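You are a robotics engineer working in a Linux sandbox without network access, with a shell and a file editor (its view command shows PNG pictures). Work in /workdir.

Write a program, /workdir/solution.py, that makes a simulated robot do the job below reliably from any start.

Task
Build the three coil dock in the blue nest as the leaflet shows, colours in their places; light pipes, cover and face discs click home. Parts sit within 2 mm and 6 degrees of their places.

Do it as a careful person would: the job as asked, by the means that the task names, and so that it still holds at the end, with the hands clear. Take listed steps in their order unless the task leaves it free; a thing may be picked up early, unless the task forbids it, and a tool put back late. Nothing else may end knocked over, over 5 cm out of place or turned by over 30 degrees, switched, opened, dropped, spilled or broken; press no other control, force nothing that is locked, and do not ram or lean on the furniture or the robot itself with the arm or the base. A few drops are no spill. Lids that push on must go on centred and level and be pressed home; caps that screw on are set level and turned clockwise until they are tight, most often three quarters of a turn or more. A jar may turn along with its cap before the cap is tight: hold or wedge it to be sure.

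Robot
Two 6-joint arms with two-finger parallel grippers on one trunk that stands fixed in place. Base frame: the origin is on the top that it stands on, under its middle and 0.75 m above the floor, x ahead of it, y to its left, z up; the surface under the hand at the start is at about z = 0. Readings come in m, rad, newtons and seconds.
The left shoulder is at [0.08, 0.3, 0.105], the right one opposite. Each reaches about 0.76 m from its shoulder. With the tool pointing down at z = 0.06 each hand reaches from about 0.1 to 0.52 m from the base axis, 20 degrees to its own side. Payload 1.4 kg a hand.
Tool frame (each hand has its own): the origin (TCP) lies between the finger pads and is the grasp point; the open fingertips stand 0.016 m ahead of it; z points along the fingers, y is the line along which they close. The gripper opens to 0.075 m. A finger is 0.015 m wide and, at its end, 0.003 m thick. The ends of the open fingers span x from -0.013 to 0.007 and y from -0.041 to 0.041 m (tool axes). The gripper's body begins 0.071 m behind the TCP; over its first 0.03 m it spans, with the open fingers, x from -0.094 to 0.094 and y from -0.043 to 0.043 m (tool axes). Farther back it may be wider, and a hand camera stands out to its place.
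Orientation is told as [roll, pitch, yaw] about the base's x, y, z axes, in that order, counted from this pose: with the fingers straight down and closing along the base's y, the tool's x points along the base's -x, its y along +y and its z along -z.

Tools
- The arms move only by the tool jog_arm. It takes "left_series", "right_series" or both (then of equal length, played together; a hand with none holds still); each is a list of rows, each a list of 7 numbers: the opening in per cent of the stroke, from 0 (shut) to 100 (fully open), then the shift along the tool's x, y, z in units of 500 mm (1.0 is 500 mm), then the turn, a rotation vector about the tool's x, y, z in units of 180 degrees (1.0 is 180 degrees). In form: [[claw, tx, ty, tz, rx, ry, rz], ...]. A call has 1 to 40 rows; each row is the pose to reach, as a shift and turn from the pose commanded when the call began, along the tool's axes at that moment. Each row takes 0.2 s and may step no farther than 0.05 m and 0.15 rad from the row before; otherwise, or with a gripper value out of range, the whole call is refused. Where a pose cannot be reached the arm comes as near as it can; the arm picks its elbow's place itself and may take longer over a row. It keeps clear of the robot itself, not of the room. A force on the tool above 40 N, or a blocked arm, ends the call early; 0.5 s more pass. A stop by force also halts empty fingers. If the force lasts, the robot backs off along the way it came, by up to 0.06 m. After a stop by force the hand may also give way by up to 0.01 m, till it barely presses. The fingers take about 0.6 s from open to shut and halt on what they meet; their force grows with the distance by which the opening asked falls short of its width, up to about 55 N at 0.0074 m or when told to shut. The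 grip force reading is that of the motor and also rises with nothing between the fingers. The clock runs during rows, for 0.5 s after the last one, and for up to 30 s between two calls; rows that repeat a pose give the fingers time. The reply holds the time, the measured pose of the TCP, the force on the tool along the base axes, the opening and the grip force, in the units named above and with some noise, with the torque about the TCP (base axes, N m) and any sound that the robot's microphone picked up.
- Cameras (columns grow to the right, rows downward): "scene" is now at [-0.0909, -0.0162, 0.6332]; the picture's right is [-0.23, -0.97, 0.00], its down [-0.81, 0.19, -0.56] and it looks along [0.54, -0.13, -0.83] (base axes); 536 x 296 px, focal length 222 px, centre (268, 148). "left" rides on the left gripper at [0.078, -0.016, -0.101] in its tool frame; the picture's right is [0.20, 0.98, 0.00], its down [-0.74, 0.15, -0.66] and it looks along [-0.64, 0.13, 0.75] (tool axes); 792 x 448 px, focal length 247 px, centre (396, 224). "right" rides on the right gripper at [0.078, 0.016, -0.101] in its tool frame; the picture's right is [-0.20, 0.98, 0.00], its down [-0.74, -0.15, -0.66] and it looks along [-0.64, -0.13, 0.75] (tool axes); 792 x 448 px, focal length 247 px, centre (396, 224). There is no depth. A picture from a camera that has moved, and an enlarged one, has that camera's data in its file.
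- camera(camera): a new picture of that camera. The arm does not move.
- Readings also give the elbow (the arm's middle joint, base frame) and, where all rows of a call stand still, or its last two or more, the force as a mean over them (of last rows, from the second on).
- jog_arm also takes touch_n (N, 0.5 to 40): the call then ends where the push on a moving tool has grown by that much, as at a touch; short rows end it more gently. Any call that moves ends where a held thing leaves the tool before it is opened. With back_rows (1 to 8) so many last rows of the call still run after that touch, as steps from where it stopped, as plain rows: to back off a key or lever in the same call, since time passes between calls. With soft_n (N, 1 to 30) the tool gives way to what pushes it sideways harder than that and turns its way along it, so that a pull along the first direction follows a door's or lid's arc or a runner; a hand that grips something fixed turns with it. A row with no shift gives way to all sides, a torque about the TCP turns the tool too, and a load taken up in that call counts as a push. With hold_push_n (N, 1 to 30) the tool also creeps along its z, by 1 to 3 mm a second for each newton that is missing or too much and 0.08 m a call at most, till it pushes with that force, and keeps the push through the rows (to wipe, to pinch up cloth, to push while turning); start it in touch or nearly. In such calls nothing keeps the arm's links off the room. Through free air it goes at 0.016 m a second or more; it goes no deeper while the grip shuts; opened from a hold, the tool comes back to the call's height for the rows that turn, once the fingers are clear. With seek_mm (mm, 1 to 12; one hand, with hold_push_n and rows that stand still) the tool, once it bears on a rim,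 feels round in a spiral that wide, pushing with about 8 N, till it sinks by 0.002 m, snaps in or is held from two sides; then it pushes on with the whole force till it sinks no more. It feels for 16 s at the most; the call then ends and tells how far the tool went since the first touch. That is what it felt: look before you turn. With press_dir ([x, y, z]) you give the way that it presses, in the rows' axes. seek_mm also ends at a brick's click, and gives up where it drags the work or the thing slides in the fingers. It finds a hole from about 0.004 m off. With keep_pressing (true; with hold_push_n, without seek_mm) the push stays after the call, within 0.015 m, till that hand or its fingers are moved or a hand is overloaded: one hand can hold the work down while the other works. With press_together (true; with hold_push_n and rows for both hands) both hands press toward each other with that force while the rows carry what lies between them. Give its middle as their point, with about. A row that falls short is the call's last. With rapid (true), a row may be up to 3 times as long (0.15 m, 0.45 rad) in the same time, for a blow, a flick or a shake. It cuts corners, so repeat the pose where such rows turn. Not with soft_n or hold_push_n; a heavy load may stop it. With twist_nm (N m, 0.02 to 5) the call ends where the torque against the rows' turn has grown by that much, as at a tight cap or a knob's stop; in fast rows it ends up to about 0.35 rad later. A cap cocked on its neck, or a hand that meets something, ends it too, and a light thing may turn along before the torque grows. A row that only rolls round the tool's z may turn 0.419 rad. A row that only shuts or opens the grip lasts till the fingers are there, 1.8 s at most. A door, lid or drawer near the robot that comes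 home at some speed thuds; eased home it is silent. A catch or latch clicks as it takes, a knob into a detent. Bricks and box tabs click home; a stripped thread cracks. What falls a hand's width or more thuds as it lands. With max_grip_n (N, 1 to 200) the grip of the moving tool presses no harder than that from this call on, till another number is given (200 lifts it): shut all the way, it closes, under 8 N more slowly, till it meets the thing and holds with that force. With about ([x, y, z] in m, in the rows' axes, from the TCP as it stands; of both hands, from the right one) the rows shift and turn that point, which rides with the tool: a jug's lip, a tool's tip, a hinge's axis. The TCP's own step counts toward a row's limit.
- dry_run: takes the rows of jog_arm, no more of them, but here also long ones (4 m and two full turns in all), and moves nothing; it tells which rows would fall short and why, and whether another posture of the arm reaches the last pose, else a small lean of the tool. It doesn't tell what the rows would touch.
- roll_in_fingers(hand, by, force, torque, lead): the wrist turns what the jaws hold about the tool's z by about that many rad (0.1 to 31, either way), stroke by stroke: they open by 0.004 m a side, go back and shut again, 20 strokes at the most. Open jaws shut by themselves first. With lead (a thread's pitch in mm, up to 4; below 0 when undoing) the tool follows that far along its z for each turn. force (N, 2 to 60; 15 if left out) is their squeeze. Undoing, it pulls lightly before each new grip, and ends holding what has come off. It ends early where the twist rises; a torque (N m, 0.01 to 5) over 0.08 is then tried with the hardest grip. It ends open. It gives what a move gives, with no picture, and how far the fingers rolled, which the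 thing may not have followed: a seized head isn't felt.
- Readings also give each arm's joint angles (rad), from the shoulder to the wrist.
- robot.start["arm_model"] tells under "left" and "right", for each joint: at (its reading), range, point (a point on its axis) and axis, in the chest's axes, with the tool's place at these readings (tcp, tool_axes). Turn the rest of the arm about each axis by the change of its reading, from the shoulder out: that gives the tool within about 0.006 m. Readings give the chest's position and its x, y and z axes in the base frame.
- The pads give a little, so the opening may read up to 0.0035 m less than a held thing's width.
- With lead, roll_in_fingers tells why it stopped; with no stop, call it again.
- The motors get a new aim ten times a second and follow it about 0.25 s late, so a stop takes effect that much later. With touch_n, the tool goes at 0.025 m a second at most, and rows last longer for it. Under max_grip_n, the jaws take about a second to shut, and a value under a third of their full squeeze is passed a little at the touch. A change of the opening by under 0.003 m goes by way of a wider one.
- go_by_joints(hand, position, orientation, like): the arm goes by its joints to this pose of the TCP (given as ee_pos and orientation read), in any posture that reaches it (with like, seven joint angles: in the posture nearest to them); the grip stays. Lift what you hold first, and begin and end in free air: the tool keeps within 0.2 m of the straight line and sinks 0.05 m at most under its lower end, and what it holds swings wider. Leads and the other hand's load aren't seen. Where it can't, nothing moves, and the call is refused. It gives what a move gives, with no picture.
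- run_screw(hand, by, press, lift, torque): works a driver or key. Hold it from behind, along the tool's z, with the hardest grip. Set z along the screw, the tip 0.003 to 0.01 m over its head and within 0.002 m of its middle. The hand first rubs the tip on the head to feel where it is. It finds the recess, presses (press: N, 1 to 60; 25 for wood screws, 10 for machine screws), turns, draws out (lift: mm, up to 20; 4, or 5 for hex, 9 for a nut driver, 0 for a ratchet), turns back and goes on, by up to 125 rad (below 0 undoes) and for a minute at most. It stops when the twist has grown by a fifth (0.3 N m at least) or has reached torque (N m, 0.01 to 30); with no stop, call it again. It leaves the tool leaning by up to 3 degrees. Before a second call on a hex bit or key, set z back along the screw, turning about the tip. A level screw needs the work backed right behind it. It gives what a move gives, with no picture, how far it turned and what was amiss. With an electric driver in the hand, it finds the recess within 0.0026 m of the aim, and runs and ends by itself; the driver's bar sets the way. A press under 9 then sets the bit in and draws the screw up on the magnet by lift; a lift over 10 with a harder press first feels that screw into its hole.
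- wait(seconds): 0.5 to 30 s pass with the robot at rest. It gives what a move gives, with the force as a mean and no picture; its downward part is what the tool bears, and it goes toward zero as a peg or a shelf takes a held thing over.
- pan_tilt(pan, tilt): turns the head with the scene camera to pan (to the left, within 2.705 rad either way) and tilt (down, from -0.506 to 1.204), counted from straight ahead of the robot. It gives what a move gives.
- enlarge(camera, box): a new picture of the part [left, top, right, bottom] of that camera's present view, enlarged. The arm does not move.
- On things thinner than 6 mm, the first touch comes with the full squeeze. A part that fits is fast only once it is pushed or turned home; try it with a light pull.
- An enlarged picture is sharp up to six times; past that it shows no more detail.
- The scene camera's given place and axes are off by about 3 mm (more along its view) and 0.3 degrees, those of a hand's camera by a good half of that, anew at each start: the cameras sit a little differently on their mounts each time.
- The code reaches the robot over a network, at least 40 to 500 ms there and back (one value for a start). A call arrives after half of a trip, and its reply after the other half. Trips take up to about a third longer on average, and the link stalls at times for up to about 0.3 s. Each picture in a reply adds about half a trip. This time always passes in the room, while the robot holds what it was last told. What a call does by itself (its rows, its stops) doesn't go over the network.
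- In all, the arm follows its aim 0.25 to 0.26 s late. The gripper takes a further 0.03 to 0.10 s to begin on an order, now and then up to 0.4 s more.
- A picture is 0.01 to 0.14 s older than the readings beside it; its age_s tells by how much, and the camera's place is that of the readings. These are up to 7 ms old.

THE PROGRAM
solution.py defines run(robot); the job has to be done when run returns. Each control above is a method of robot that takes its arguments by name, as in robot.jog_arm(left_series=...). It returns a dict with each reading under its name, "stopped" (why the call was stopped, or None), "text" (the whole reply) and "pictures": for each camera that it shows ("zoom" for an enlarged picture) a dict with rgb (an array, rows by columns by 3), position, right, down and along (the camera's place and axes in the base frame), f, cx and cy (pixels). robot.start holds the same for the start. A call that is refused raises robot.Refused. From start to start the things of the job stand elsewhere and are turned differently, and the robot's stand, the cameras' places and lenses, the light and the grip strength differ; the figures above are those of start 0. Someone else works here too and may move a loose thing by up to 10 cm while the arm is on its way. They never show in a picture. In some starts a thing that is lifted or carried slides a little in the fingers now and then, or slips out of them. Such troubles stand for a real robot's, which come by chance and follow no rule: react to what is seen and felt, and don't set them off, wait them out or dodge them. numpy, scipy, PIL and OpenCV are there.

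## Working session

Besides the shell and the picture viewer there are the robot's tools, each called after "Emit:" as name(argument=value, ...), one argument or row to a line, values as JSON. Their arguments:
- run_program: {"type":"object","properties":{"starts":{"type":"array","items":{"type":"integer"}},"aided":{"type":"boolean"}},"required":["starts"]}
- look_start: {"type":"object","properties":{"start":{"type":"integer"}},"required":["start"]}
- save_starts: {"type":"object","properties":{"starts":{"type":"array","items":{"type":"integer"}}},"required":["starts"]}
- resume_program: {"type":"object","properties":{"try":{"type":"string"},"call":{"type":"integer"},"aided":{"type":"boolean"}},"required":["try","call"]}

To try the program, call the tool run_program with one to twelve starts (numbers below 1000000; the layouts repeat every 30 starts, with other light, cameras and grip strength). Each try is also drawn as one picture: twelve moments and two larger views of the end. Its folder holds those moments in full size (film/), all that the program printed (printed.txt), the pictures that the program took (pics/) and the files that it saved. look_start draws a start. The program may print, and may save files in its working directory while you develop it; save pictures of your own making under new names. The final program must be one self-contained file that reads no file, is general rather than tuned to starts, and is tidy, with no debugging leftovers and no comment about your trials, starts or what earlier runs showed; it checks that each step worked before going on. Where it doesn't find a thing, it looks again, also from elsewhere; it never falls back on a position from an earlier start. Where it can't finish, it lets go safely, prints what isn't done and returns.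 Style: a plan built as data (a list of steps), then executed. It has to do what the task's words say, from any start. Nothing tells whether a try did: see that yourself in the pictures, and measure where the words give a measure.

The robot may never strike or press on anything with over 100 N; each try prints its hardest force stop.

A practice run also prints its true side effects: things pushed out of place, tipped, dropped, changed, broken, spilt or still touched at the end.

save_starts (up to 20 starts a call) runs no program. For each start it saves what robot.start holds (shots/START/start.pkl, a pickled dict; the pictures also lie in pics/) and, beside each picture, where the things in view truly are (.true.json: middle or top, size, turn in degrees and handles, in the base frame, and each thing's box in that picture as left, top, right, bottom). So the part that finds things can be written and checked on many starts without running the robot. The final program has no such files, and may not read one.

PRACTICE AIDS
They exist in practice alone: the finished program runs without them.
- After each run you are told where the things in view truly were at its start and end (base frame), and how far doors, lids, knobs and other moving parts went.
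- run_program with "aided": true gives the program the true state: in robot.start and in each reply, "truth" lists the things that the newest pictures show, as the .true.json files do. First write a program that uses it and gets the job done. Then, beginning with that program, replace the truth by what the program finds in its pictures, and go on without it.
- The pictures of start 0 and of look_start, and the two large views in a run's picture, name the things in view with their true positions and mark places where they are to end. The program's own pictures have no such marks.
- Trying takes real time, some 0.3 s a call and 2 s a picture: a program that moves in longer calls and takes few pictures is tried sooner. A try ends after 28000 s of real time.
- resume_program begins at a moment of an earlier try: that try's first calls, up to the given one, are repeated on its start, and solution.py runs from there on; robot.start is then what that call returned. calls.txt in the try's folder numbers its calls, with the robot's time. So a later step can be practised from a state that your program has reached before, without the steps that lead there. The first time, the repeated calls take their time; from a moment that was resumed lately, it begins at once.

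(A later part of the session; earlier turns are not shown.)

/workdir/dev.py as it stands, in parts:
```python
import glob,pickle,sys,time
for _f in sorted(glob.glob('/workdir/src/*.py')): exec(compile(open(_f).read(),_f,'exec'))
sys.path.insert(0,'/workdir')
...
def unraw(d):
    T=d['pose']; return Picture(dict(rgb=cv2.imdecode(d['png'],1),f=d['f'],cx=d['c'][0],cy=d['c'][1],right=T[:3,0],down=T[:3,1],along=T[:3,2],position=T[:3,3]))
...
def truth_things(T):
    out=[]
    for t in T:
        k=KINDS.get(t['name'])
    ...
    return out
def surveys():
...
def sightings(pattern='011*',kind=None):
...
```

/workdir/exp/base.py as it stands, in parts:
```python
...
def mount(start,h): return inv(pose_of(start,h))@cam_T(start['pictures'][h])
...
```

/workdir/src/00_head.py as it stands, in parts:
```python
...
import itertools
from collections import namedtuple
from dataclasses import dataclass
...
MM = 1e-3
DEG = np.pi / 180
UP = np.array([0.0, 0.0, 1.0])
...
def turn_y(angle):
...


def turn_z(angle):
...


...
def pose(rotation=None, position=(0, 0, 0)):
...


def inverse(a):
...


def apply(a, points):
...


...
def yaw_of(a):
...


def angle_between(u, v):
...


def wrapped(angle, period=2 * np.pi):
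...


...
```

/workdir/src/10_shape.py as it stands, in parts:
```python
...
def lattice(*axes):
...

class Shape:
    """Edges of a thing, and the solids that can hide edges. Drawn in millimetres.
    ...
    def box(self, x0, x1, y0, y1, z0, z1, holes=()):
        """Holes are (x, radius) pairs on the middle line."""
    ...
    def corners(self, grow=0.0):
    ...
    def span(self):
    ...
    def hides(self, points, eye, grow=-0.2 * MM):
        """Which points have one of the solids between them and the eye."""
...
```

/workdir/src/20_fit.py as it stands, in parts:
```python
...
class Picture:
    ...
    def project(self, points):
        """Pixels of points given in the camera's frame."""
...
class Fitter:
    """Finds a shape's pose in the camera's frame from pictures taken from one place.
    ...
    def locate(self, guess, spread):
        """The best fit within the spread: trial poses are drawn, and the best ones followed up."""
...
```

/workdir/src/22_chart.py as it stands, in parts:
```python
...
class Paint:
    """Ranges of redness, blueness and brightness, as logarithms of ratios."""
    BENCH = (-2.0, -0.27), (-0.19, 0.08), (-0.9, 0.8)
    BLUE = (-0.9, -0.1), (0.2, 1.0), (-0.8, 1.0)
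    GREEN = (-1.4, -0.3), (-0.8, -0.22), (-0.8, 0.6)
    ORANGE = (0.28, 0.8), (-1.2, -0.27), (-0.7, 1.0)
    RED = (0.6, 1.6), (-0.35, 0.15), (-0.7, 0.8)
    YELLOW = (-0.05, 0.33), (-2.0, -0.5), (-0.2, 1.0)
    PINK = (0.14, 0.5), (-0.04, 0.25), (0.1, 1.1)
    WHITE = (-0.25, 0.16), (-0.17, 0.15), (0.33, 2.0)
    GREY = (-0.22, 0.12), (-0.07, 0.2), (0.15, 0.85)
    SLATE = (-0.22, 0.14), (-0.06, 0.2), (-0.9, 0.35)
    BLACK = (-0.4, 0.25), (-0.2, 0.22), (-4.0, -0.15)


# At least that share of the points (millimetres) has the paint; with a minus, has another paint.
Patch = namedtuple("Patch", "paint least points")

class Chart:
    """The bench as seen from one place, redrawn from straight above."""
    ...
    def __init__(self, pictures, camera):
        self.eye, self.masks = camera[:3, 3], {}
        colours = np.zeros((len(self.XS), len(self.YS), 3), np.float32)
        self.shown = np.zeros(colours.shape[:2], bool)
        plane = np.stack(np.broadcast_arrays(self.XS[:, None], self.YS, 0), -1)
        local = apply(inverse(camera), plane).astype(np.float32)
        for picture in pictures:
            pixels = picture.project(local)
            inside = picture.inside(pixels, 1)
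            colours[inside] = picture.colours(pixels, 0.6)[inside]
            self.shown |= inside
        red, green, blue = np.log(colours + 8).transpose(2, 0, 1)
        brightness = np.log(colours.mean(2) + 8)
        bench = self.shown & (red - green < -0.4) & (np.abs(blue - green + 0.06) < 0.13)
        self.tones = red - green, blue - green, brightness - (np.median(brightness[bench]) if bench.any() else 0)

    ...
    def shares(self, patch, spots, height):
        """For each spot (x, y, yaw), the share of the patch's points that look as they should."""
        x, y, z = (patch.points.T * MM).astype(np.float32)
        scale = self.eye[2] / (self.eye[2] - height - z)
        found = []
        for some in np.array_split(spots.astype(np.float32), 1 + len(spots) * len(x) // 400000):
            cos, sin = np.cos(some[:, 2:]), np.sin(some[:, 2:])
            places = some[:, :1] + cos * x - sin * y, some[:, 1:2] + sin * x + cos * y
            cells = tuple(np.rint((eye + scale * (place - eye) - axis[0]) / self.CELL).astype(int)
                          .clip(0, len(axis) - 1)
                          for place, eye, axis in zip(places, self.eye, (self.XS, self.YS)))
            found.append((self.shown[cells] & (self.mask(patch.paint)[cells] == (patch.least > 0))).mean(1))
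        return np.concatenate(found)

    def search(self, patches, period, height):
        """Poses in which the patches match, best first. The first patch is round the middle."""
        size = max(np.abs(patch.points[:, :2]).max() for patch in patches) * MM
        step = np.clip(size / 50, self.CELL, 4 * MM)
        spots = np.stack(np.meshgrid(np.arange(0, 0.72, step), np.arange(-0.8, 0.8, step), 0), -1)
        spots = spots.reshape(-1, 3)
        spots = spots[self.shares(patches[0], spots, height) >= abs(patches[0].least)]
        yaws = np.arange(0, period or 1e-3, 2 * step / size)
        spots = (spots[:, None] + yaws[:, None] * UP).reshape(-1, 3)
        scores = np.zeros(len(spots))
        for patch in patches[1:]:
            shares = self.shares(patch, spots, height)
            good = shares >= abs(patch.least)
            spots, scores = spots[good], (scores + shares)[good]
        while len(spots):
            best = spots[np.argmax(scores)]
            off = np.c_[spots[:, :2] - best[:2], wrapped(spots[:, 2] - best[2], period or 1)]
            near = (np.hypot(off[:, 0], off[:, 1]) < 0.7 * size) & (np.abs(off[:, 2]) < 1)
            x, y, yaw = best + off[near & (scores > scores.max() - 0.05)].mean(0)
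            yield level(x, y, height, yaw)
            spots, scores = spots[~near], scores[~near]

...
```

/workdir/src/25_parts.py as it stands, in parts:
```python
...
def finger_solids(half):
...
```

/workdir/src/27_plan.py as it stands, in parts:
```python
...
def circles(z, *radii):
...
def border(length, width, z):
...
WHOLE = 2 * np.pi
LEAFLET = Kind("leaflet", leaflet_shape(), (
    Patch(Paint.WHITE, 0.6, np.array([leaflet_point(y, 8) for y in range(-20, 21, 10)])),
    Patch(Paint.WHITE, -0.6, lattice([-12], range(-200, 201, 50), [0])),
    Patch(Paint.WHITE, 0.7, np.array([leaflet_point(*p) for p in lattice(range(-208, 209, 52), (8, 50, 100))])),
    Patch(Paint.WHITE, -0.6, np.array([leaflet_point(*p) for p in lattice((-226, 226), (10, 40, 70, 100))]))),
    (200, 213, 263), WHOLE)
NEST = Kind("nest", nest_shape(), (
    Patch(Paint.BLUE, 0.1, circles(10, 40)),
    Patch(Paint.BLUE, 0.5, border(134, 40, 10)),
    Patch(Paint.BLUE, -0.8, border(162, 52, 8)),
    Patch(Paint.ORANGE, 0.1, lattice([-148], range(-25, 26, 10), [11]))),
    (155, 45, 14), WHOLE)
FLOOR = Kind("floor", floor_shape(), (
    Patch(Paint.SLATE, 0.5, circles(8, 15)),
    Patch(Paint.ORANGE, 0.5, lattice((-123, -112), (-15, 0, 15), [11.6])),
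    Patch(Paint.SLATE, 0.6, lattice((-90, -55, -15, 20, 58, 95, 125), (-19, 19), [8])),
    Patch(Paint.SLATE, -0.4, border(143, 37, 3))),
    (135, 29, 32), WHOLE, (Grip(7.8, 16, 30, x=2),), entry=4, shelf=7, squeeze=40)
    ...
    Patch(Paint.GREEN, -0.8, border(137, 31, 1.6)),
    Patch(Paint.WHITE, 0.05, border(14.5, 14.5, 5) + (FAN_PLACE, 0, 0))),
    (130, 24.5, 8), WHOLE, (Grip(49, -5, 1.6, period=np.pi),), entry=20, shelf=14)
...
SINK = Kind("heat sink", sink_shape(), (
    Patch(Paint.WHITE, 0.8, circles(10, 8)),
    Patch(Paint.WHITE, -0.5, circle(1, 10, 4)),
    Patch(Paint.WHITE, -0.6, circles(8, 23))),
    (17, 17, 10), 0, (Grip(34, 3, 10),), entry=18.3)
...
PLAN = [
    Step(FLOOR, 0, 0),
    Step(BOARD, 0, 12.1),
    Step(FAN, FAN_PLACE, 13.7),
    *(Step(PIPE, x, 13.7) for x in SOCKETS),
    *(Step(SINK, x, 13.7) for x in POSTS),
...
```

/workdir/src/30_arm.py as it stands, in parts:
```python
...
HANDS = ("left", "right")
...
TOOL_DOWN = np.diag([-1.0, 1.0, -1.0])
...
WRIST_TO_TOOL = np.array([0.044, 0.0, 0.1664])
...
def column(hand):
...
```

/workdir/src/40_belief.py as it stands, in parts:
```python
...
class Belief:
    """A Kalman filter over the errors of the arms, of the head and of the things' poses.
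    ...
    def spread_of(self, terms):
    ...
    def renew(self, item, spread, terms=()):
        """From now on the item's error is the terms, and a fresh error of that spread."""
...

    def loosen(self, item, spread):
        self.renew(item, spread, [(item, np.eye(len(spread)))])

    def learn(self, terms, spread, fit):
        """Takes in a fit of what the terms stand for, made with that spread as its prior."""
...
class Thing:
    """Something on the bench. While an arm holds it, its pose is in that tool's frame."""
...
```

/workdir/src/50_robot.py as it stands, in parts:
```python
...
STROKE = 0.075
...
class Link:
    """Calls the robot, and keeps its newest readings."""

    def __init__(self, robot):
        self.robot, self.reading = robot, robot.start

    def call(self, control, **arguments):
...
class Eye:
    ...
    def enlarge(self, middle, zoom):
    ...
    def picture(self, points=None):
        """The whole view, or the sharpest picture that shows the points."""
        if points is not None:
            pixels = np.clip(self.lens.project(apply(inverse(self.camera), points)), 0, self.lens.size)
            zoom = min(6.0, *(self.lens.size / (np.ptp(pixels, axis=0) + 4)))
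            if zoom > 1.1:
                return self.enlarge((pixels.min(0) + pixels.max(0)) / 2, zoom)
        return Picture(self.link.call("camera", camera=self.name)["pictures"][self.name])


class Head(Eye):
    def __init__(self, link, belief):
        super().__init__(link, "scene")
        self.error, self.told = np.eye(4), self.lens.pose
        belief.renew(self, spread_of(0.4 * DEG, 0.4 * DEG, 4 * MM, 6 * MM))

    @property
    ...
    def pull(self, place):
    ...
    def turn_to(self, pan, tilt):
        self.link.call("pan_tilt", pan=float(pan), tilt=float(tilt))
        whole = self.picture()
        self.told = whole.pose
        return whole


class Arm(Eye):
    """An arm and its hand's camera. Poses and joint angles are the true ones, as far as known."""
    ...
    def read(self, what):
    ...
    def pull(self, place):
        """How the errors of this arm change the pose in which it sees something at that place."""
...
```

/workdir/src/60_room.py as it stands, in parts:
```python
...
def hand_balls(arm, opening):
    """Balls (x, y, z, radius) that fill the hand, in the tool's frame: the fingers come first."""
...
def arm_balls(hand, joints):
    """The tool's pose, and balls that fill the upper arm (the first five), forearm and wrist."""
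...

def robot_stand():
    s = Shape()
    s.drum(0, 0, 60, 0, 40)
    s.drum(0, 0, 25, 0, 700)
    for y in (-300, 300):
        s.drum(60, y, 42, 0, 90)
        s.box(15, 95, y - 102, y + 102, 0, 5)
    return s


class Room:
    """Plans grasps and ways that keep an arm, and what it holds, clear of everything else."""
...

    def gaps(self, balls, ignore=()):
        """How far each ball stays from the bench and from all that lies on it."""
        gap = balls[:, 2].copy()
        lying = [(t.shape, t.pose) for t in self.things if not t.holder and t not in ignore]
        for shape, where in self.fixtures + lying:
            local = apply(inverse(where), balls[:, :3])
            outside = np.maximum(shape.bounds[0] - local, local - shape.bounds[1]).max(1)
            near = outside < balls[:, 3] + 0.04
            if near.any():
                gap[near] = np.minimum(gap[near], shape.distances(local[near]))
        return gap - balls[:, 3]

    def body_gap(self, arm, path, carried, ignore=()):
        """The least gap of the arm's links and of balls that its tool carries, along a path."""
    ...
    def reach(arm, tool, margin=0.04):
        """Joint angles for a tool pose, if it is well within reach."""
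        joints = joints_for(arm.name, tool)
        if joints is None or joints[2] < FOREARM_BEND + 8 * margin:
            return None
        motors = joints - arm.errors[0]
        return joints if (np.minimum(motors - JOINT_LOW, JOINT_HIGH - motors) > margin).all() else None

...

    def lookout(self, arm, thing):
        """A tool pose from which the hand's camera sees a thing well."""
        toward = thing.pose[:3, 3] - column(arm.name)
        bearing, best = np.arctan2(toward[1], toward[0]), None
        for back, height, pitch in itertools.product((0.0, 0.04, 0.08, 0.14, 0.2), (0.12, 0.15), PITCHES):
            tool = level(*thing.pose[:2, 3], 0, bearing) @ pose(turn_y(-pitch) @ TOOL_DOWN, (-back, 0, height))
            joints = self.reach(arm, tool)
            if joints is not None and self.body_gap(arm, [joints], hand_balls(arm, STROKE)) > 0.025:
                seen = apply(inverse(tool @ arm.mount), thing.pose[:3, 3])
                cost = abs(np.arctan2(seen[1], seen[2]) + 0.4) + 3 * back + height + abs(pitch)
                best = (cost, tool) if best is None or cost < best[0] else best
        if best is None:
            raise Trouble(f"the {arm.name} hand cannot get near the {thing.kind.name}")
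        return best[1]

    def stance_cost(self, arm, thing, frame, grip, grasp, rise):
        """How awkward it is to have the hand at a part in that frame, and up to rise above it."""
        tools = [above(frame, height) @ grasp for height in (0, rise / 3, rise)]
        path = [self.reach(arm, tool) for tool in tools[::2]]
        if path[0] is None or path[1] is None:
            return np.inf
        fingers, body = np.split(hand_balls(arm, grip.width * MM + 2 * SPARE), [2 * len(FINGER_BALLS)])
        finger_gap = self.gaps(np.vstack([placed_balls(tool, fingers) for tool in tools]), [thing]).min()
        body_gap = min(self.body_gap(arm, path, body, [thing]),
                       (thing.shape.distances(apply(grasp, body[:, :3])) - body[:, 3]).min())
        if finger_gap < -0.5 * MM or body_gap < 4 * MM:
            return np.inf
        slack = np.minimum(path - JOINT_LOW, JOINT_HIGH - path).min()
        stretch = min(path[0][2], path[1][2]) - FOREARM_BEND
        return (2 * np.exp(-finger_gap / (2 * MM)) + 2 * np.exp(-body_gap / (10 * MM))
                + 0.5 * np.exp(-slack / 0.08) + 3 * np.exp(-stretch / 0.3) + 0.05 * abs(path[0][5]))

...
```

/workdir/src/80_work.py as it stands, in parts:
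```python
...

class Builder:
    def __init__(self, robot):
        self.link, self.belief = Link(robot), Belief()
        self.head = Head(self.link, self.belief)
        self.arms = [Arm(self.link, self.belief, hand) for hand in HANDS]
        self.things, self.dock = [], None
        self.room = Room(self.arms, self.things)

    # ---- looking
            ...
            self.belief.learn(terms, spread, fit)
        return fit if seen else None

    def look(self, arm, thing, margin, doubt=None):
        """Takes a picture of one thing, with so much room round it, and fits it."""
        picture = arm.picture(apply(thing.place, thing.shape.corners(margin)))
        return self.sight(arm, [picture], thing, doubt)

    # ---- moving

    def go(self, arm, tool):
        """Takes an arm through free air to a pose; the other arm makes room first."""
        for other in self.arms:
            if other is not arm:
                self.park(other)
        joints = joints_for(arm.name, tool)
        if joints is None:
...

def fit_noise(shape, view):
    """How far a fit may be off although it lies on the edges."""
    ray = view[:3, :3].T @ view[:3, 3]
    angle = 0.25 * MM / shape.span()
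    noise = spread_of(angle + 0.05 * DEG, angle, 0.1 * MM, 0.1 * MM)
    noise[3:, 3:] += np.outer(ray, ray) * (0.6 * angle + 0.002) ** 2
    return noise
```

```bash
cd /workdir
python - <<'E'
def edit(p,*pairs):
    s=open(p).read()
    for a,b in pairs:
        assert a in s,(p,a)
        s=s.replace(a,b)
    open(p,'w').write(s)
open('/workdir/ed.py','w').write('''def edit(p,*pairs):
    p='/workdir/'+p; s=open(p).read()
    for a,b in pairs:
        if isinstance(a,tuple):
            i=s.index(a[0]); j=s.index(a[1],i) if a[1] else len(s); s=s[:i]+b+s[j:]
        else:
            assert a in s,(p,a)
            s=s.replace(a,b)
    open(p,'w').write(s)
''')
E
python - <<'E'
import sys,re; sys.path.insert(0,'/workdir')
from ed import edit
edit('src/22_chart.py',
('''# At least that share of the points (millimetres) has the paint; with a minus, has another paint.
Patch = namedtuple("Patch", "paint least points")''','''# At least that share of the points (millimetres) has the paint, or else lacks it.
Patch = namedtuple("Patch", "paint least points has", defaults=[True])


def lacks(paint, least, points):
    return Patch(paint, least, points, False)'''),
('(patch.least > 0)','patch.has'),('abs(patches[0].least)','patches[0].least'),('abs(patch.least)','patch.least'),
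('    GREY = (','    SNOW = (-0.25, 0.16), (-0.17, 0.15), (0.65, 2.0)\n    GREY = ('),
('''        for picture in pictures:
            pixels = picture.project(local)
            inside = picture.inside(pixels, 1)''','''        steep = np.linalg.norm(local, axis=2) < 2.4 * self.eye[2]
        for picture in pictures:
            pixels = picture.project(local)
            inside = picture.inside(pixels, 1) & steep'''))
s=open('/workdir/src/27_plan.py').read()
s=re.sub(r'Patch\(([\w.]+), -([\d.]+),',r'lacks(\1, \2,',s)
s=s.replace('lacks(Paint.WHITE, 0.3, lattice((-120','lacks(Paint.SNOW, 0, lattice((-120').replace('Patch(Paint.ORANGE, 0.1, lattice([-148]','Patch(Paint.ORANGE, 0, lattice([-148]').replace('Patch(Paint.WHITE, 0.05, border(14.5','Patch(Paint.WHITE, 0, border(14.5')
s=s.replace('''    lacks(Paint.BLACK, 0.5, circles(24, 8.5, 12))),''','''    Patch(Paint.BENCH, 0.25, circles(24, 10, 14))),''')
open('/workdir/src/27_plan.py','w').write(s)
edit('src/40_belief.py',('''    def loosen(self''','''    def forget(self, item):
        gone = np.arange(len(self.spread))[self.slots.pop(item)]
        self.spread = np.delete(np.delete(self.spread, gone, 0), gone, 1)
        for other, slot in self.slots.items():
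            if slot.start > gone[0]:
                self.slots[other] = slice(slot.start - len(gone), slot.stop - len(gone))

    def loosen(self'''))
edit('src/50_robot.py',('''        return Picture(self.link.call("camera", camera=self.name)["pictures"][self.name])
''','''        return Picture(self.link.call("camera", camera=self.name)["pictures"][self.name])

    def tiles(self, points):
        """Enlarged pictures that together show all the points in view."""
        zoom = int(np.ceil(650 / self.lens.f))
        pixels = self.lens.project(apply(inverse(self.camera), points))
        cells = np.unique((pixels[self.lens.inside(pixels)] * zoom / self.lens.size).astype(int), axis=0)
        return [self.enlarge((cell + 0.5) * self.lens.size / zoom, 0.95 * zoom) for cell in cells]
'''),
('''        self.error, self.told = np.eye(4), self.lens.pose''','''        self.belief, self.error, self.told = belief, np.eye(4), self.lens.pose'''),
('''        whole = self.picture()
        self.told = whole.pose
        return whole''','''        self.told = self.picture().pose
        self.belief.loosen(self, spread_of(0.1 * DEG, 0.1 * DEG, 0.5 * MM, 0.5 * MM))'''))
edit('src/60_room.py',(('    def lookout(','    def stance_cost'),'''    def lookout(self, arm, point):
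        """A tool pose from which the hand's camera sees a point well, or None."""
        options = []
        for yaw, pitch, distance in itertools.product(np.arange(0, WHOLE, 15 * DEG), (-0.4, -0.2, 0, 0.2, 0.4),
                                                      (0.27, 0.33, 0.4)):
            tool = pose(turn_z(yaw) @ turn_y(-pitch) @ TOOL_DOWN)
            tool[:3, 3] = point - apply(tool @ arm.mount, (0, -0.35 * distance, 0.94 * distance))
            if (joints := self.reach(arm, tool, 0.08)) is not None:
                options.append((abs(pitch) + 4 * distance + 0.4 * abs(joints[5]), joints))
        for _, joints in sorted(options, key=lambda option: option[0]):
            tool, links = arm_balls(arm.name, joints)
            if (not shaded(point, apply(tool, arm.mount[:3, 3]), links[:9])
                    and self.body_gap(arm, [joints], hand_balls(arm, STROKE)) > 0.025):
                return tool
        return None

'''),
('''def robot_stand():''','''def shaded(point, eye, balls):
    """Whether one of the balls stands between a point and the eye."""
    ray = eye - point
    nearest = point + ((balls[:, :3] - point) @ ray / (ray @ ray)).clip(0, 1)[:, None] * ray
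    return (np.linalg.norm(balls[:, :3] - nearest, axis=1) < balls[:, 3]).any()


def robot_stand():'''),
('''    def gaps(self''','''    def fence(self, low, high):
        """Keeps the arms over the bench: there may be walls beside it and machines behind it."""
        s, (_, right), (far, left) = Shape(), low / MM, high / MM
        s.box(far - 20, 2000, -2000, 2000, 0, 2000)
        s.box(-2000, 2000, -2000, right - 70, 0, 2000)
        s.box(-2000, 2000, left + 70, 2000, 0, 2000)
        self.fixtures[1:] = [(s, np.eye(4))]

    def gaps(self'''),
('''        motors = joints - arm.errors[0]
''','''        if np.linalg.norm(apply(tool, -WRIST_TO_TOOL)[:2] - column(arm.name)[:2]) < 0.05:
            return None
        motors = joints - arm.errors[0]
'''))
open('/workdir/src/70_scene.py','w').write('''

# ---------------------------------------------------------------- finding and following the things

BENCH_POINTS = lattice(np.arange(0, 0.73, 0.02), np.arange(-0.8, 0.81, 0.02), [0])
HEAD_VIEWS = (0.62, 0.98), (-0.62, 0.98)


def fit_noise(shape, view):
    """How far a fit may be off although it lies on the edges."""
    ray = view[:3, :3].T @ view[:3, 3]
    angle = 0.25 * MM / shape.span()
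    noise = spread_of(angle + 0.05 * DEG, angle, 0.1 * MM, 0.1 * MM)
    noise[3:, 3:] += np.outer(ray, ray) * (0.6 * angle + 0.002) ** 2
    return noise


def first_doubt(kind, where, eye):
    """How far a thing may be from where its colours put it."""
    tilt, height = {FLOOR: (8, 7), LEAFLET: (1.5, 4), NEST: (0.1, 0.3)}.get(
        kind, (1.5, 5) if kind.shelf else (0.3, 0.4))
    yaw = 2.5 if kind.period == WHOLE else 12 if kind.period or kind is SINK else 0.1
    spread = spread_of(tilt * DEG, yaw * DEG, (12 if kind is LEAFLET else 2.5) * MM, 0)
    spread[1, 1] = min(spread[1, 1], (3 * DEG) ** 2)
    ray = apply(inverse(where), eye)
    spread[3:, 3:] += np.outer(ray, ray) * (height * MM / ray[2]) ** 2
    return spread


class Scene:
    """Knows what lies where, and takes the cameras to where they can see it."""

    def __init__(self, robot):
        self.link, self.belief = Link(robot), Belief()
        self.head = Head(self.link, self.belief)
        self.arms = [Arm(self.link, self.belief, hand) for hand in HANDS]
        self.things, self.charts = [], []
        self.room = Room(self.arms, self.things)
        self.wanted = Counter([NEST, LEAFLET] + [step.kind for step in PLAN])

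    @property
    def dock(self):
        return self.all_of(NEST)[0]

    def all_of(self, kind):
        return [thing for thing in self.things if thing.kind is kind]

    def missing(self):
        return self.wanted - Counter(thing.kind for thing in self.things)

    def forget(self, thing):
        self.things.remove(thing)
        self.belief.forget(thing)

    # ---- looking

    def fitter(self, eye, pictures, thing):
        """A fitter that knows what may stand between the eye and the thing."""
        camera, place = eye.camera, thing.place
        solids = [(t.shape, t.place) for t in self.things if t is not thing] + self.room.fixtures[:1]
        if eye is not self.head:
            solids.append((finger_solids(eye.read("gripper_width") / 2 / MM), eye.tool))
        points = apply(place, np.vstack(thing.shape.edges)[::3, :3])
        blinds = [(shape, inverse(camera) @ where) for shape, where in solids if shape.hides(
            apply(inverse(where), points), apply(inverse(where), camera[:3, 3]), 8 * MM).any()]
        return Fitter(pictures, thing.shape, blinds)

    def expect(self, eye, thing):
        """Where the eye should see a thing, the errors that bear on that, and their spread."""
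        view = inverse(eye.camera) @ thing.place
        terms = [(thing, np.eye(6))] + ([] if thing.holder else [(eye, eye.pull(thing.place))])
        return view, terms, self.belief.spread_of(terms) + fit_noise(thing.shape, view)

    def sight(self, eye, pictures, thing, doubt=None, least=0.55):
        """Fits a thing where it is expected, or else within the doubt, and learns from the fit."""
        view, terms, spread = self.expect(eye, thing)
        fitter = self.fitter(eye, pictures, thing)
        fit = fitter.locate(view, spread)
        if doubt is not None and fit.support < 0.85:
            wider = fitter.locate(view, spread + doubt)
            if wider.support > max(fit.support + 0.06, least):
                self.belief.loosen(thing, doubt)
                fit, spread = wider, spread + doubt
        if fit.support < least or fit.count < 15:
            return None
        self.belief.learn(terms, spread, fit)
        return fit

    def look(self, arm, thing, margin, doubt=None):
        """Takes a picture of one thing, with so much room round it, and fits it."""
        picture = arm.picture(apply(thing.place, thing.shape.corners(margin)))
        return self.sight(arm, [picture], thing, doubt)

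    # ---- searching

    def vacant(self, eye, kind, where):
        """Whether a thing could lie there: no known thing does, and the eye can see the spot."""
        middle, camera = where[:3, 3] + kind.size[2] * MM * UP, eye.camera[:3, 3]
        balls = np.vstack([arm_balls(arm.name, arm.joints)[1][:9] for arm in self.arms])
        for thing in self.things:
            spot, origin = apply(inverse(thing.place), [middle, camera])
            reach = (np.array(thing.kind.size[:2]) + 4) * MM
            beneath = thing.kind is not LEAFLET and (np.abs(spot[:2]) < reach).all()
            if thing.shape.hides(spot[None], origin, 3 * MM)[0] or beneath and thing.kind is not NEST:
                return False
        return kind.size[0] > 100 or not shaded(middle, camera, balls * (1, 1, 1, 0.8))

    def try_out(self, eye, pictures, kind, where):
        """A thing of that kind near there, and how well its outline fits."""
        thing = Thing(kind, where)
        self.belief.renew(thing, first_doubt(kind, where, eye.camera[:3, 3]))
        self.belief.loosen(thing, np.diag([0, 0, 0, 1, 1, 0]) * 0)
        view, _, spread = self.expect(eye, thing)
        fit = self.fitter(eye, pictures, thing).locate(view, spread)
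        self.belief.forget(thing)
        return fit.support * (fit.count > 40) - 0.01 * where[1, 0]

    def scan(self, eye, pictures):
        """Looks through pictures taken from one place for the things that are missing."""
        if self.all_of(NEST):
            self.sight(eye, pictures, self.dock)
        chart = Chart(pictures, eye.camera)
        for kind in sorted(self.missing(), key=lambda kind: (kind is not NEST, -kind.size[0])):
            places = (w for w in chart.search(kind.looks, kind.period, kind.shelf * MM) if self.vacant(eye, kind, w))
            trials = [(self.try_out(eye, pictures, kind, where), where)
                      for where in itertools.islice(places, 3 if kind.size[0] > 100 else 8)]
            self.trials(kind, trials)
            for merit, where in sorted(trials, key=lambda trial: -trial[0]):
                if merit > 0.72 and self.missing()[kind] and self.vacant(eye, kind, where):
                    self.admit(eye, pictures, kind, where)
        return chart

    def admit(self, eye, pictures, kind, where):
        thing = Thing(kind, where)
        slide = np.diag([0, 0, 1, 1, 1, 0]) @ -eye.pull(where)
        self.belief.renew(thing, first_doubt(kind, where, eye.camera[:3, 3]), [(eye, slide)])
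        self.things.append(thing)
        if not self.sight(eye, pictures, thing):
            self.forget(thing)
''')
edit('src/00_head.py',('from collections import namedtuple','from collections import Counter, namedtuple'))
edit('src/80_work.py',('class Builder:','class Builder(Scene):'),(('    def __init__(self, robot)','    # ---- moving'),''),(('def fit_noise',None),''))
E
cat > /tmp/s2.py <<'E'
exec(open('/workdir/dev.py').read())
class R:
    class Refused(Exception): pass
for name,S in surveys():
    if len(sys.argv)>1 and name[-2:] not in sys.argv[1:]: continue
    R.start=pickle.load(open('/workdir/shots/%d/start.pkl'%(int(name[-2:])%30),'rb')); B=Scene(R); B.link.reading=S['reading']; T=truth_things(S['truth']); t0=time.time(); bad=[]; good=[]
    def match(k,w): return [i for i,(kk,ww,_) in enumerate(T) if kk is k and np.linalg.norm(ww[:2,3]-w[:2,3])<.025 and (not k.period or abs(wrapped(yaw_of(ww)-yaw_of(w),k.period))<.4)]
    def trials(k,tr):
        for m,w in tr:
            if k is LEAFLET: continue
            if match(k,w):
                if m<.8: good.append('%s %.2f'%(k.name,m))
            elif m>.6: bad.append('%s %.2f %s'%(k.name,m,w[:2,3].round(2).tolist()))
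    B.trials=trials
    for v in S['views']:
        pics=[unraw(t) for t in v['tiles']]; B.head.told=pics[0].pose; B.belief.loosen(B.head, spread_of(0.1 * DEG, 0.1 * DEG, 0.5 * MM, 0.5 * MM)); B.scan(B.head,pics)
    E=[np.linalg.norm(t.pose[:2,3]-T[m[0]][1][:2,3])/MM for t in B.things for m in [match(t.kind,t.pose)] if m]; f=B.all_of(FLOOR)
    print(name[-2:],'%.0fs'%(time.time()-t0),'miss',[k.name for k in B.missing().elements()],'unk',[(t.kind.name,t.pose[:2,3].round(2).tolist()) for t in B.things if not match(t.kind,t.pose) and t.kind is not LEAFLET],'err %.1f %.1f'%(np.median(E),max(E)),
      'floor',[(round(angle_between(x.pose[:3,2],UP)/DEG),round(x.pose[2,3]/MM)) for x in f],[(t,round(w[2,3]/MM)) for k,w,t in T if k is FLOOR],'weak',good,'BAD',bad)
E
time python /tmp/s2.py
```

```text
14 16s miss [] unk [('heat sink', [0.49, -0.05]), ('heat sink', [0.7, 0.68]), ('light pipe', [0.21, 0.07]), ('grey face disc', [0.41, -0.14]), ('pink face disc', [0.57, -0.44])] err 2.7 5.3 floor [(6, -2)] [(0, 0)] weak ['light pipe 0.00'] BAD ['nest 0.85 [0.3, -0.18]', 'cover 0.67 [0.62, 0.19]', 'board 0.76 [0.32, 0.15]', 'black face disc 0.64 [0.47, 0.52]', 'heat sink 0.74 [0.7, 0.68]', 'heat sink 0.65 [0.36, 0.22]', 'heat sink 0.61 [0.28, 0.22]', 'heat sink 0.78 [0.49, -0.05]', 'light pipe 0.70 [0.36, 0.58]', 'light pipe 0.70 [0.36, 0.6]', 'light pipe 0.75 [0.33, -0.32]', 'light pipe 0.77 [0.2, 0.06]', 'black face disc 0.88 [0.24, -0.56]', 'grey face disc 0.95 [0.41, -0.14]', 'grey face disc 0.70 [0.32, -0.53]', 'grey face disc 0.62 [0.32, -0.44]', 'pink face disc 0.96 [0.57, -0.44]']
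20 14s miss ['ferrite'] unk [('black face disc', [0.24, -0.39]), ('pink face disc', [0.19, -0.26]), ('heat sink', [0.71, 0.7]), ('light pipe', [0.33, 0.08])] err 3.4 6.5 floor [(0, 2)] [(0, 0)] weak ['grey face disc 0.00', 'heat sink 0.00', 'light pipe 0.00'] BAD ['nest 0.91 [0.31, -0.07]', 'cover 0.67 [0.58, 0.38]', 'board 0.77 [0.34, 0.25]', 'black face disc 0.78 [0.24, -0.31]', 'black face disc 0.80 [0.24, -0.39]', 'grey face disc 0.61 [0.32, -0.35]', 'pink face disc 0.96 [0.2, -0.26]', 'ferrite 0.67 [0.14, 0.31]', 'heat sink 0.81 [0.71, 0.69]', 'heat sink 0.66 [0.3, 0.17]', 'light pipe 0.92 [0.33, 0.07]', 'light pipe 0.67 [0.2, 0.33]', 'light pipe 0.72 [0.36, 0.62]', 'light pipe 0.63 [0.2, -0.31]', 'ferrite 0.62 [0.22, -0.58]', 'heat sink 0.62 [0.29, 0.33]']
25 16s miss ['ferrite'] unk [('black face disc', [0.23, -0.41]), ('light pipe', [0.32, -0.02]), ('light pipe', [0.33, -0.31])] err 2.4 3.3 floor [(1, 0)] [(0, 0)] weak ['grey face disc 0.00', 'light pipe 0.00', 'light pipe 0.00', 'pink face disc 0.78'] BAD ['nest 0.85 [0.3, -0.17]', 'cover 0.69 [0.63, 0.17]', 'board 0.75 [0.33, 0.15]', 'black face disc 0.75 [0.23, -0.48]', 'black face disc 0.78 [0.23, -0.4]', 'heat sink 0.76 [0.71, 0.68]', 'heat sink 0.63 [0.3, 0.07]', 'heat sink 0.61 [0.29, 0.23]', 'light pipe 0.93 [0.33, -0.02]', 'light pipe 0.80 [0.32, -0.31]', 'light pipe 0.79 [0.19, 0.06]', 'light pipe 0.68 [0.2, 0.24]', 'light pipe 0.65 [0.2, -0.46]', 'ferrite 0.68 [0.35, -0.61]']
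30 17s miss ['ferrite'] unk [('black face disc', [0.24, -0.41]), ('pink face disc', [0.17, -0.2]), ('light pipe', [0.33, 0.13])] err 3.1 6.0 floor [(5, 14)] [(5, 11)] weak ['grey face disc 0.00', 'heat sink 0.00', 'fan 0.00', 'light pipe 0.00'] BAD ['nest 0.79 [0.3, -0.01]', 'cover 0.64 [0.45, 0.18]', 'board 0.78 [0.34, 0.3]', 'black face disc 0.83 [0.23, -0.41]', 'black face disc 0.78 [0.23, -0.34]', 'black face disc 0.77 [0.23, -0.26]', 'grey face disc 0.61 [0.31, -0.3]', 'pink face disc 0.96 [0.17, -0.21]', 'heat sink 0.67 [0.29, 0.22]', 'heat sink 0.64 [0.28, 0.22]', 'light pipe 0.89 [0.33, 0.12]', 'light pipe 0.74 [0.2, -0.4]', 'light pipe 0.64 [0.2, -0.33]', 'light pipe 0.78 [0.2, 0.2]']
31 18s miss ['ferrite'] unk [('black face disc', [0.23, -0.26]), ('pink face disc', [0.41, -0.39]), ('light pipe', [0.33, -0.02])] err 1.2 2.5 floor [(2, 2)] [(1, 3)] weak ['black face disc 0.00', 'ferrite 0.00', 'ferrite 0.00', 'blue coil 0.00', 'heat sink 0.00', 'red coil 0.00', 'fan -0.01', 'light pipe 0.00'] BAD ['nest 0.89 [0.3, 0.13]', 'cover 0.68 [0.49, 0.55]', 'board 0.80 [0.33, 0.45]', 'black face disc 0.86 [0.24, -0.26]', 'grey face disc 0.87 [0.23, 0.38]', 'grey face disc 0.65 [0.23, 0.5]', 'pink face disc 0.96 [0.41, -0.38]', 'heat sink 0.60 [0.22, 0.37]', 'heat sink 0.71 [0.28, 0.37]', 'light pipe 0.83 [0.33, 0.27]', 'light pipe 0.90 [0.33, -0.02]', 'light pipe 0.67 [0.2, 0.35]', 'light pipe 0.62 [0.21, -0.27]', 'light pipe 0.72 [0.2, 0.53]']
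32 19s miss ['ferrite'] unk [('black face disc', [0.23, -0.31]), ('light pipe', [0.32, 0.23]), ('cover', [0.5, 0.34])] err 1.9 5.1 floor [(10, 7)] [(10, 11)] weak ['black face disc 0.00', 'ferrite 0.00', 'blue coil 0.00', 'heat sink 0.00', 'red coil 0.00', 'fan -0.00', 'light pipe 0.00'] BAD ['nest 0.91 [0.29, 0.08]', 'cover 0.71 [0.48, 0.41]', 'cover 0.70 [0.49, 0.56]', 'board 0.75 [0.31, 0.4]', 'black face disc 0.80 [0.22, -0.31]', 'black face disc 0.75 [0.22, -0.23]', 'black face disc 0.61 [0.06, 0.73]', 'heat sink 0.62 [0.26, 0.32]', 'light pipe 0.80 [0.32, 0.22]', 'light pipe 0.71 [0.19, -0.32]', 'light pipe 0.70 [0.19, -0.31]', 'cover 0.94 [0.49, 0.34]']
34 16s miss [] unk [('grey face disc', [0.41, 0.3]), ('black face disc', [0.53, -0.21]), ('pink face disc', [0.62, -0.06])] err 4.5 12.6 floor [(24, -4)] [(21, 9)] weak ['ferrite 0.00', 'ferrite 0.00', 'blue coil 0.00', 'yellow coil 0.00', 'heat sink 0.00', 'fan -0.00'] BAD ['nest 0.89 [0.3, 0.23]', 'cover 0.65 [0.43, 0.47]', 'board 0.81 [0.33, 0.55]', 'grey face disc 0.95 [0.42, 0.3]', 'grey face disc 0.64 [0.28, 0.02]', 'light pipe 0.90 [0.33, 0.08]', 'light pipe 0.79 [0.33, 0.37]', 'light pipe 0.75 [0.2, 0.62]', 'light pipe 0.74 [0.25, 0.37]', 'black face disc 0.94 [0.53, -0.2]', 'black face disc 0.87 [0.23, -0.16]', 'pink face disc 0.96 [0.62, -0.06]']
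35 16s miss ['nest', 'heat sink', 'pink face disc'] unk [('light pipe', [0.21, 0.21])] err 4.4 9.0 floor [(7, 3)] [(0, 13)] weak ['nest 0.71', 'grey face disc 0.00', 'heat sink 0.00', 'fan 0.00', 'light pipe 0.00'] BAD ['nest 0.63 [0.3, -0.02]', 'cover 0.62 [0.46, 0.23]', 'board 0.74 [0.33, 0.3]', 'black face disc 0.80 [0.23, -0.41]', 'black face disc 0.71 [0.23, -0.33]', 'black face disc 0.75 [0.23, -0.26]', 'grey face disc 0.68 [0.31, -0.29]', 'ferrite 0.64 [0.05, 0.67]', 'light pipe 0.75 [0.33, 0.12]', 'light pipe 0.77 [0.2, 0.21]', 'light pipe 0.69 [0.2, -0.39]', 'light pipe 0.74 [0.2, -0.33]', 'grey face disc 0.67 [0.31, -0.38]']
36 18s miss ['cover'] unk [('black face disc', [0.31, -0.29]), ('grey face disc', [0.44, 0.39]), ('pink face disc', [0.43, 0.19]), ('light pipe', [0.33, 0.08])] err 2.6 4.3 floor [(10, 4)] [(4, 8)] weak ['ferrite 0.00', 'ferrite 0.00', 'blue coil 0.00', 'yellow coil 0.00', 'light pipe 0.00'] BAD ['nest 0.83 [0.3, 0.23]', 'cover 0.64 [0.46, 0.5]', 'board 0.75 [0.33, 0.56]', 'black face disc 0.91 [0.32, -0.28]', 'grey face disc 0.93 [0.44, 0.4]', 'pink face disc 0.94 [0.43, 0.19]', 'light pipe 0.76 [0.33, 0.38]', 'light pipe 0.79 [0.33, 0.09]', 'light pipe 0.68 [0.2, 0.63]', 'light pipe 0.67 [0.26, 0.38]']
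37 14s miss [] unk [('cover', [0.44, 0.52]), ('grey face disc', [0.43, 0.02]), ('light pipe', [0.33, 0.08]), ('pink face disc', [0.48, -0.21])] err 4.9 7.4 floor [(13, 1)] [(13, 11)] weak ['ferrite 0.00', 'ferrite 0.00', 'ferrite 0.00', 'blue coil 0.00', 'yellow coil 0.00', 'heat sink 0.00'] BAD ['nest 0.84 [0.29, 0.22]', 'cover 0.82 [0.44, 0.55]', 'cover 0.89 [0.44, 0.51]', 'board 0.79 [0.32, 0.55]', 'grey face disc 0.93 [0.43, 0.02]', 'grey face disc 0.64 [0.27, 0.02]', 'heat sink 0.62 [0.2, 0.63]', 'light pipe 0.81 [0.32, 0.37]', 'light pipe 0.89 [0.32, 0.08]', 'light pipe 0.74 [0.19, 0.62]', 'light pipe 0.65 [0.2, -0.17]', 'pink face disc 0.95 [0.48, -0.21]']
38 16s miss ['ferrite', 'ferrite'] unk [('black face disc', [0.24, -0.31]), ('pink face disc', [0.16, -0.26]), ('light pipe', [0.33, 0.08])] err 3.0 5.5 floor [(1, 13)] [(0, 14)] weak ['black face disc 0.00', 'grey face disc 0.00', 'heat sink 0.00', 'heat sink 0.00', 'light pipe 0.00'] BAD ['nest 0.90 [0.3, -0.07]', 'cover 0.63 [0.43, 0.32]', 'board 0.75 [0.34, 0.25]', 'black face disc 0.77 [0.24, -0.38]', 'black face disc 0.77 [0.24, -0.31]', 'pink face disc 0.95 [0.15, -0.26]', 'ferrite 0.61 [0.11, 0.54]', 'heat sink 0.62 [0.27, 0.17]', 'heat sink 0.61 [0.29, 0.31]', 'light pipe 0.86 [0.36, 0.34]', 'light pipe 0.89 [0.33, 0.08]', 'light pipe 0.80 [0.2, 0.34]', 'light pipe 0.74 [0.2, -0.38]']
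39 16s miss ['board'] unk [('light pipe', [0.33, 0.08])] err 0.7 3.6 floor [(2, 8)] [(4, 8)] weak ['pink face disc 0.00', 'ferrite 0.00', 'ferrite 0.00', 'blue coil 0.00', 'yellow coil 0.00', 'heat sink 0.00', 'heat sink 0.00', 'fan 0.00'] BAD ['nest 0.87 [0.3, 0.23]', 'cover 0.61 [0.44, 0.44]', 'heat sink 0.63 [0.36, 0.47]', 'light pipe 0.76 [0.33, 0.37]', 'light pipe 0.85 [0.33, 0.08]', 'light pipe 0.71 [0.31, 0.63]', 'light pipe 0.80 [0.36, 0.45]', 'light pipe 0.75 [0.26, 0.38]']
40 15s miss ['fan', 'ferrite'] unk [('black face disc', [0.24, -0.35]), ('grey face disc', [0.14, -0.17]), ('pink face disc', [0.42, 0.08]), ('light pipe', [0.21, 0.26])] err 2.3 3.7 floor [(4, 1)] [(3, 6)] weak ['ferrite 0.00', 'red coil 0.00', 'light pipe 0.00'] BAD ['nest 0.85 [0.3, 0.03]', 'cover 0.76 [0.43, 0.3]', 'cover 0.61 [0.29, -0.27]', 'board 0.81 [0.33, 0.35]', 'black face disc 0.85 [0.24, -0.35]', 'black face disc 0.82 [0.24, -0.28]', 'grey face disc 0.95 [0.14, -0.17]', 'pink face disc 0.96 [0.42, 0.08]', 'heat sink 0.62 [0.22, 0.27]', 'heat sink 0.71 [0.29, 0.27]', 'heat sink 0.61 [0.24, 0.27]', 'heat sink 0.62 [0.27, 0.27]', 'light pipe 0.75 [0.33, 0.18]', 'light pipe 0.83 [0.2, 0.26]', 'light pipe 0.67 [0.2, -0.34]', 'light pipe 0.79 [0.2, -0.28]']
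41 17s miss ['ferrite'] unk [('black face disc', [0.52, -0.52]), ('heat sink', [0.71, 0.78]), ('light pipe', [0.33, 0.08]), ('light pipe', [0.21, -0.3]), ('light pipe', [0.36, 0.33]), ('grey face disc', [0.12, -0.08]), ('pink face disc', [0.45, -0.33])] err 1.7 6.1 floor [(17, 5)] [(17, 8)] weak ['heat sink 0.00', 'light pipe 0.00', 'light pipe 0.00', 'light pipe 0.00'] BAD ['nest 0.90 [0.3, -0.07]', 'cover 0.74 [0.53, 0.23]', 'board 0.77 [0.33, 0.25]', 'black face disc 0.94 [0.52, -0.52]', 'black face disc 0.79 [0.24, -0.38]', 'black face disc 0.78 [0.24, -0.3]', 'grey face disc 0.62 [0.28, 0.17]', 'ferrite 0.65 [0.06, 0.65]', 'heat sink 0.66 [0.36, 0.33]', 'heat sink 0.74 [0.71, 0.78]', 'heat sink 0.66 [0.3, 0.17]', 'heat sink 0.64 [0.28, 0.33]', 'light pipe 0.90 [0.33, 0.08]', 'light pipe 0.80 [0.2, -0.29]', 'light pipe 0.69 [0.2, 0.33]', 'light pipe 0.73 [0.37, 0.33]', 'grey face disc 0.95 [0.12, -0.08]', 'grey face disc 0.61 [0.31, -0.34]', 'pink face disc 0.96 [0.44, -0.32]']
real	3m47.563s
user	3m45.638s
sys	0m2.624s
```

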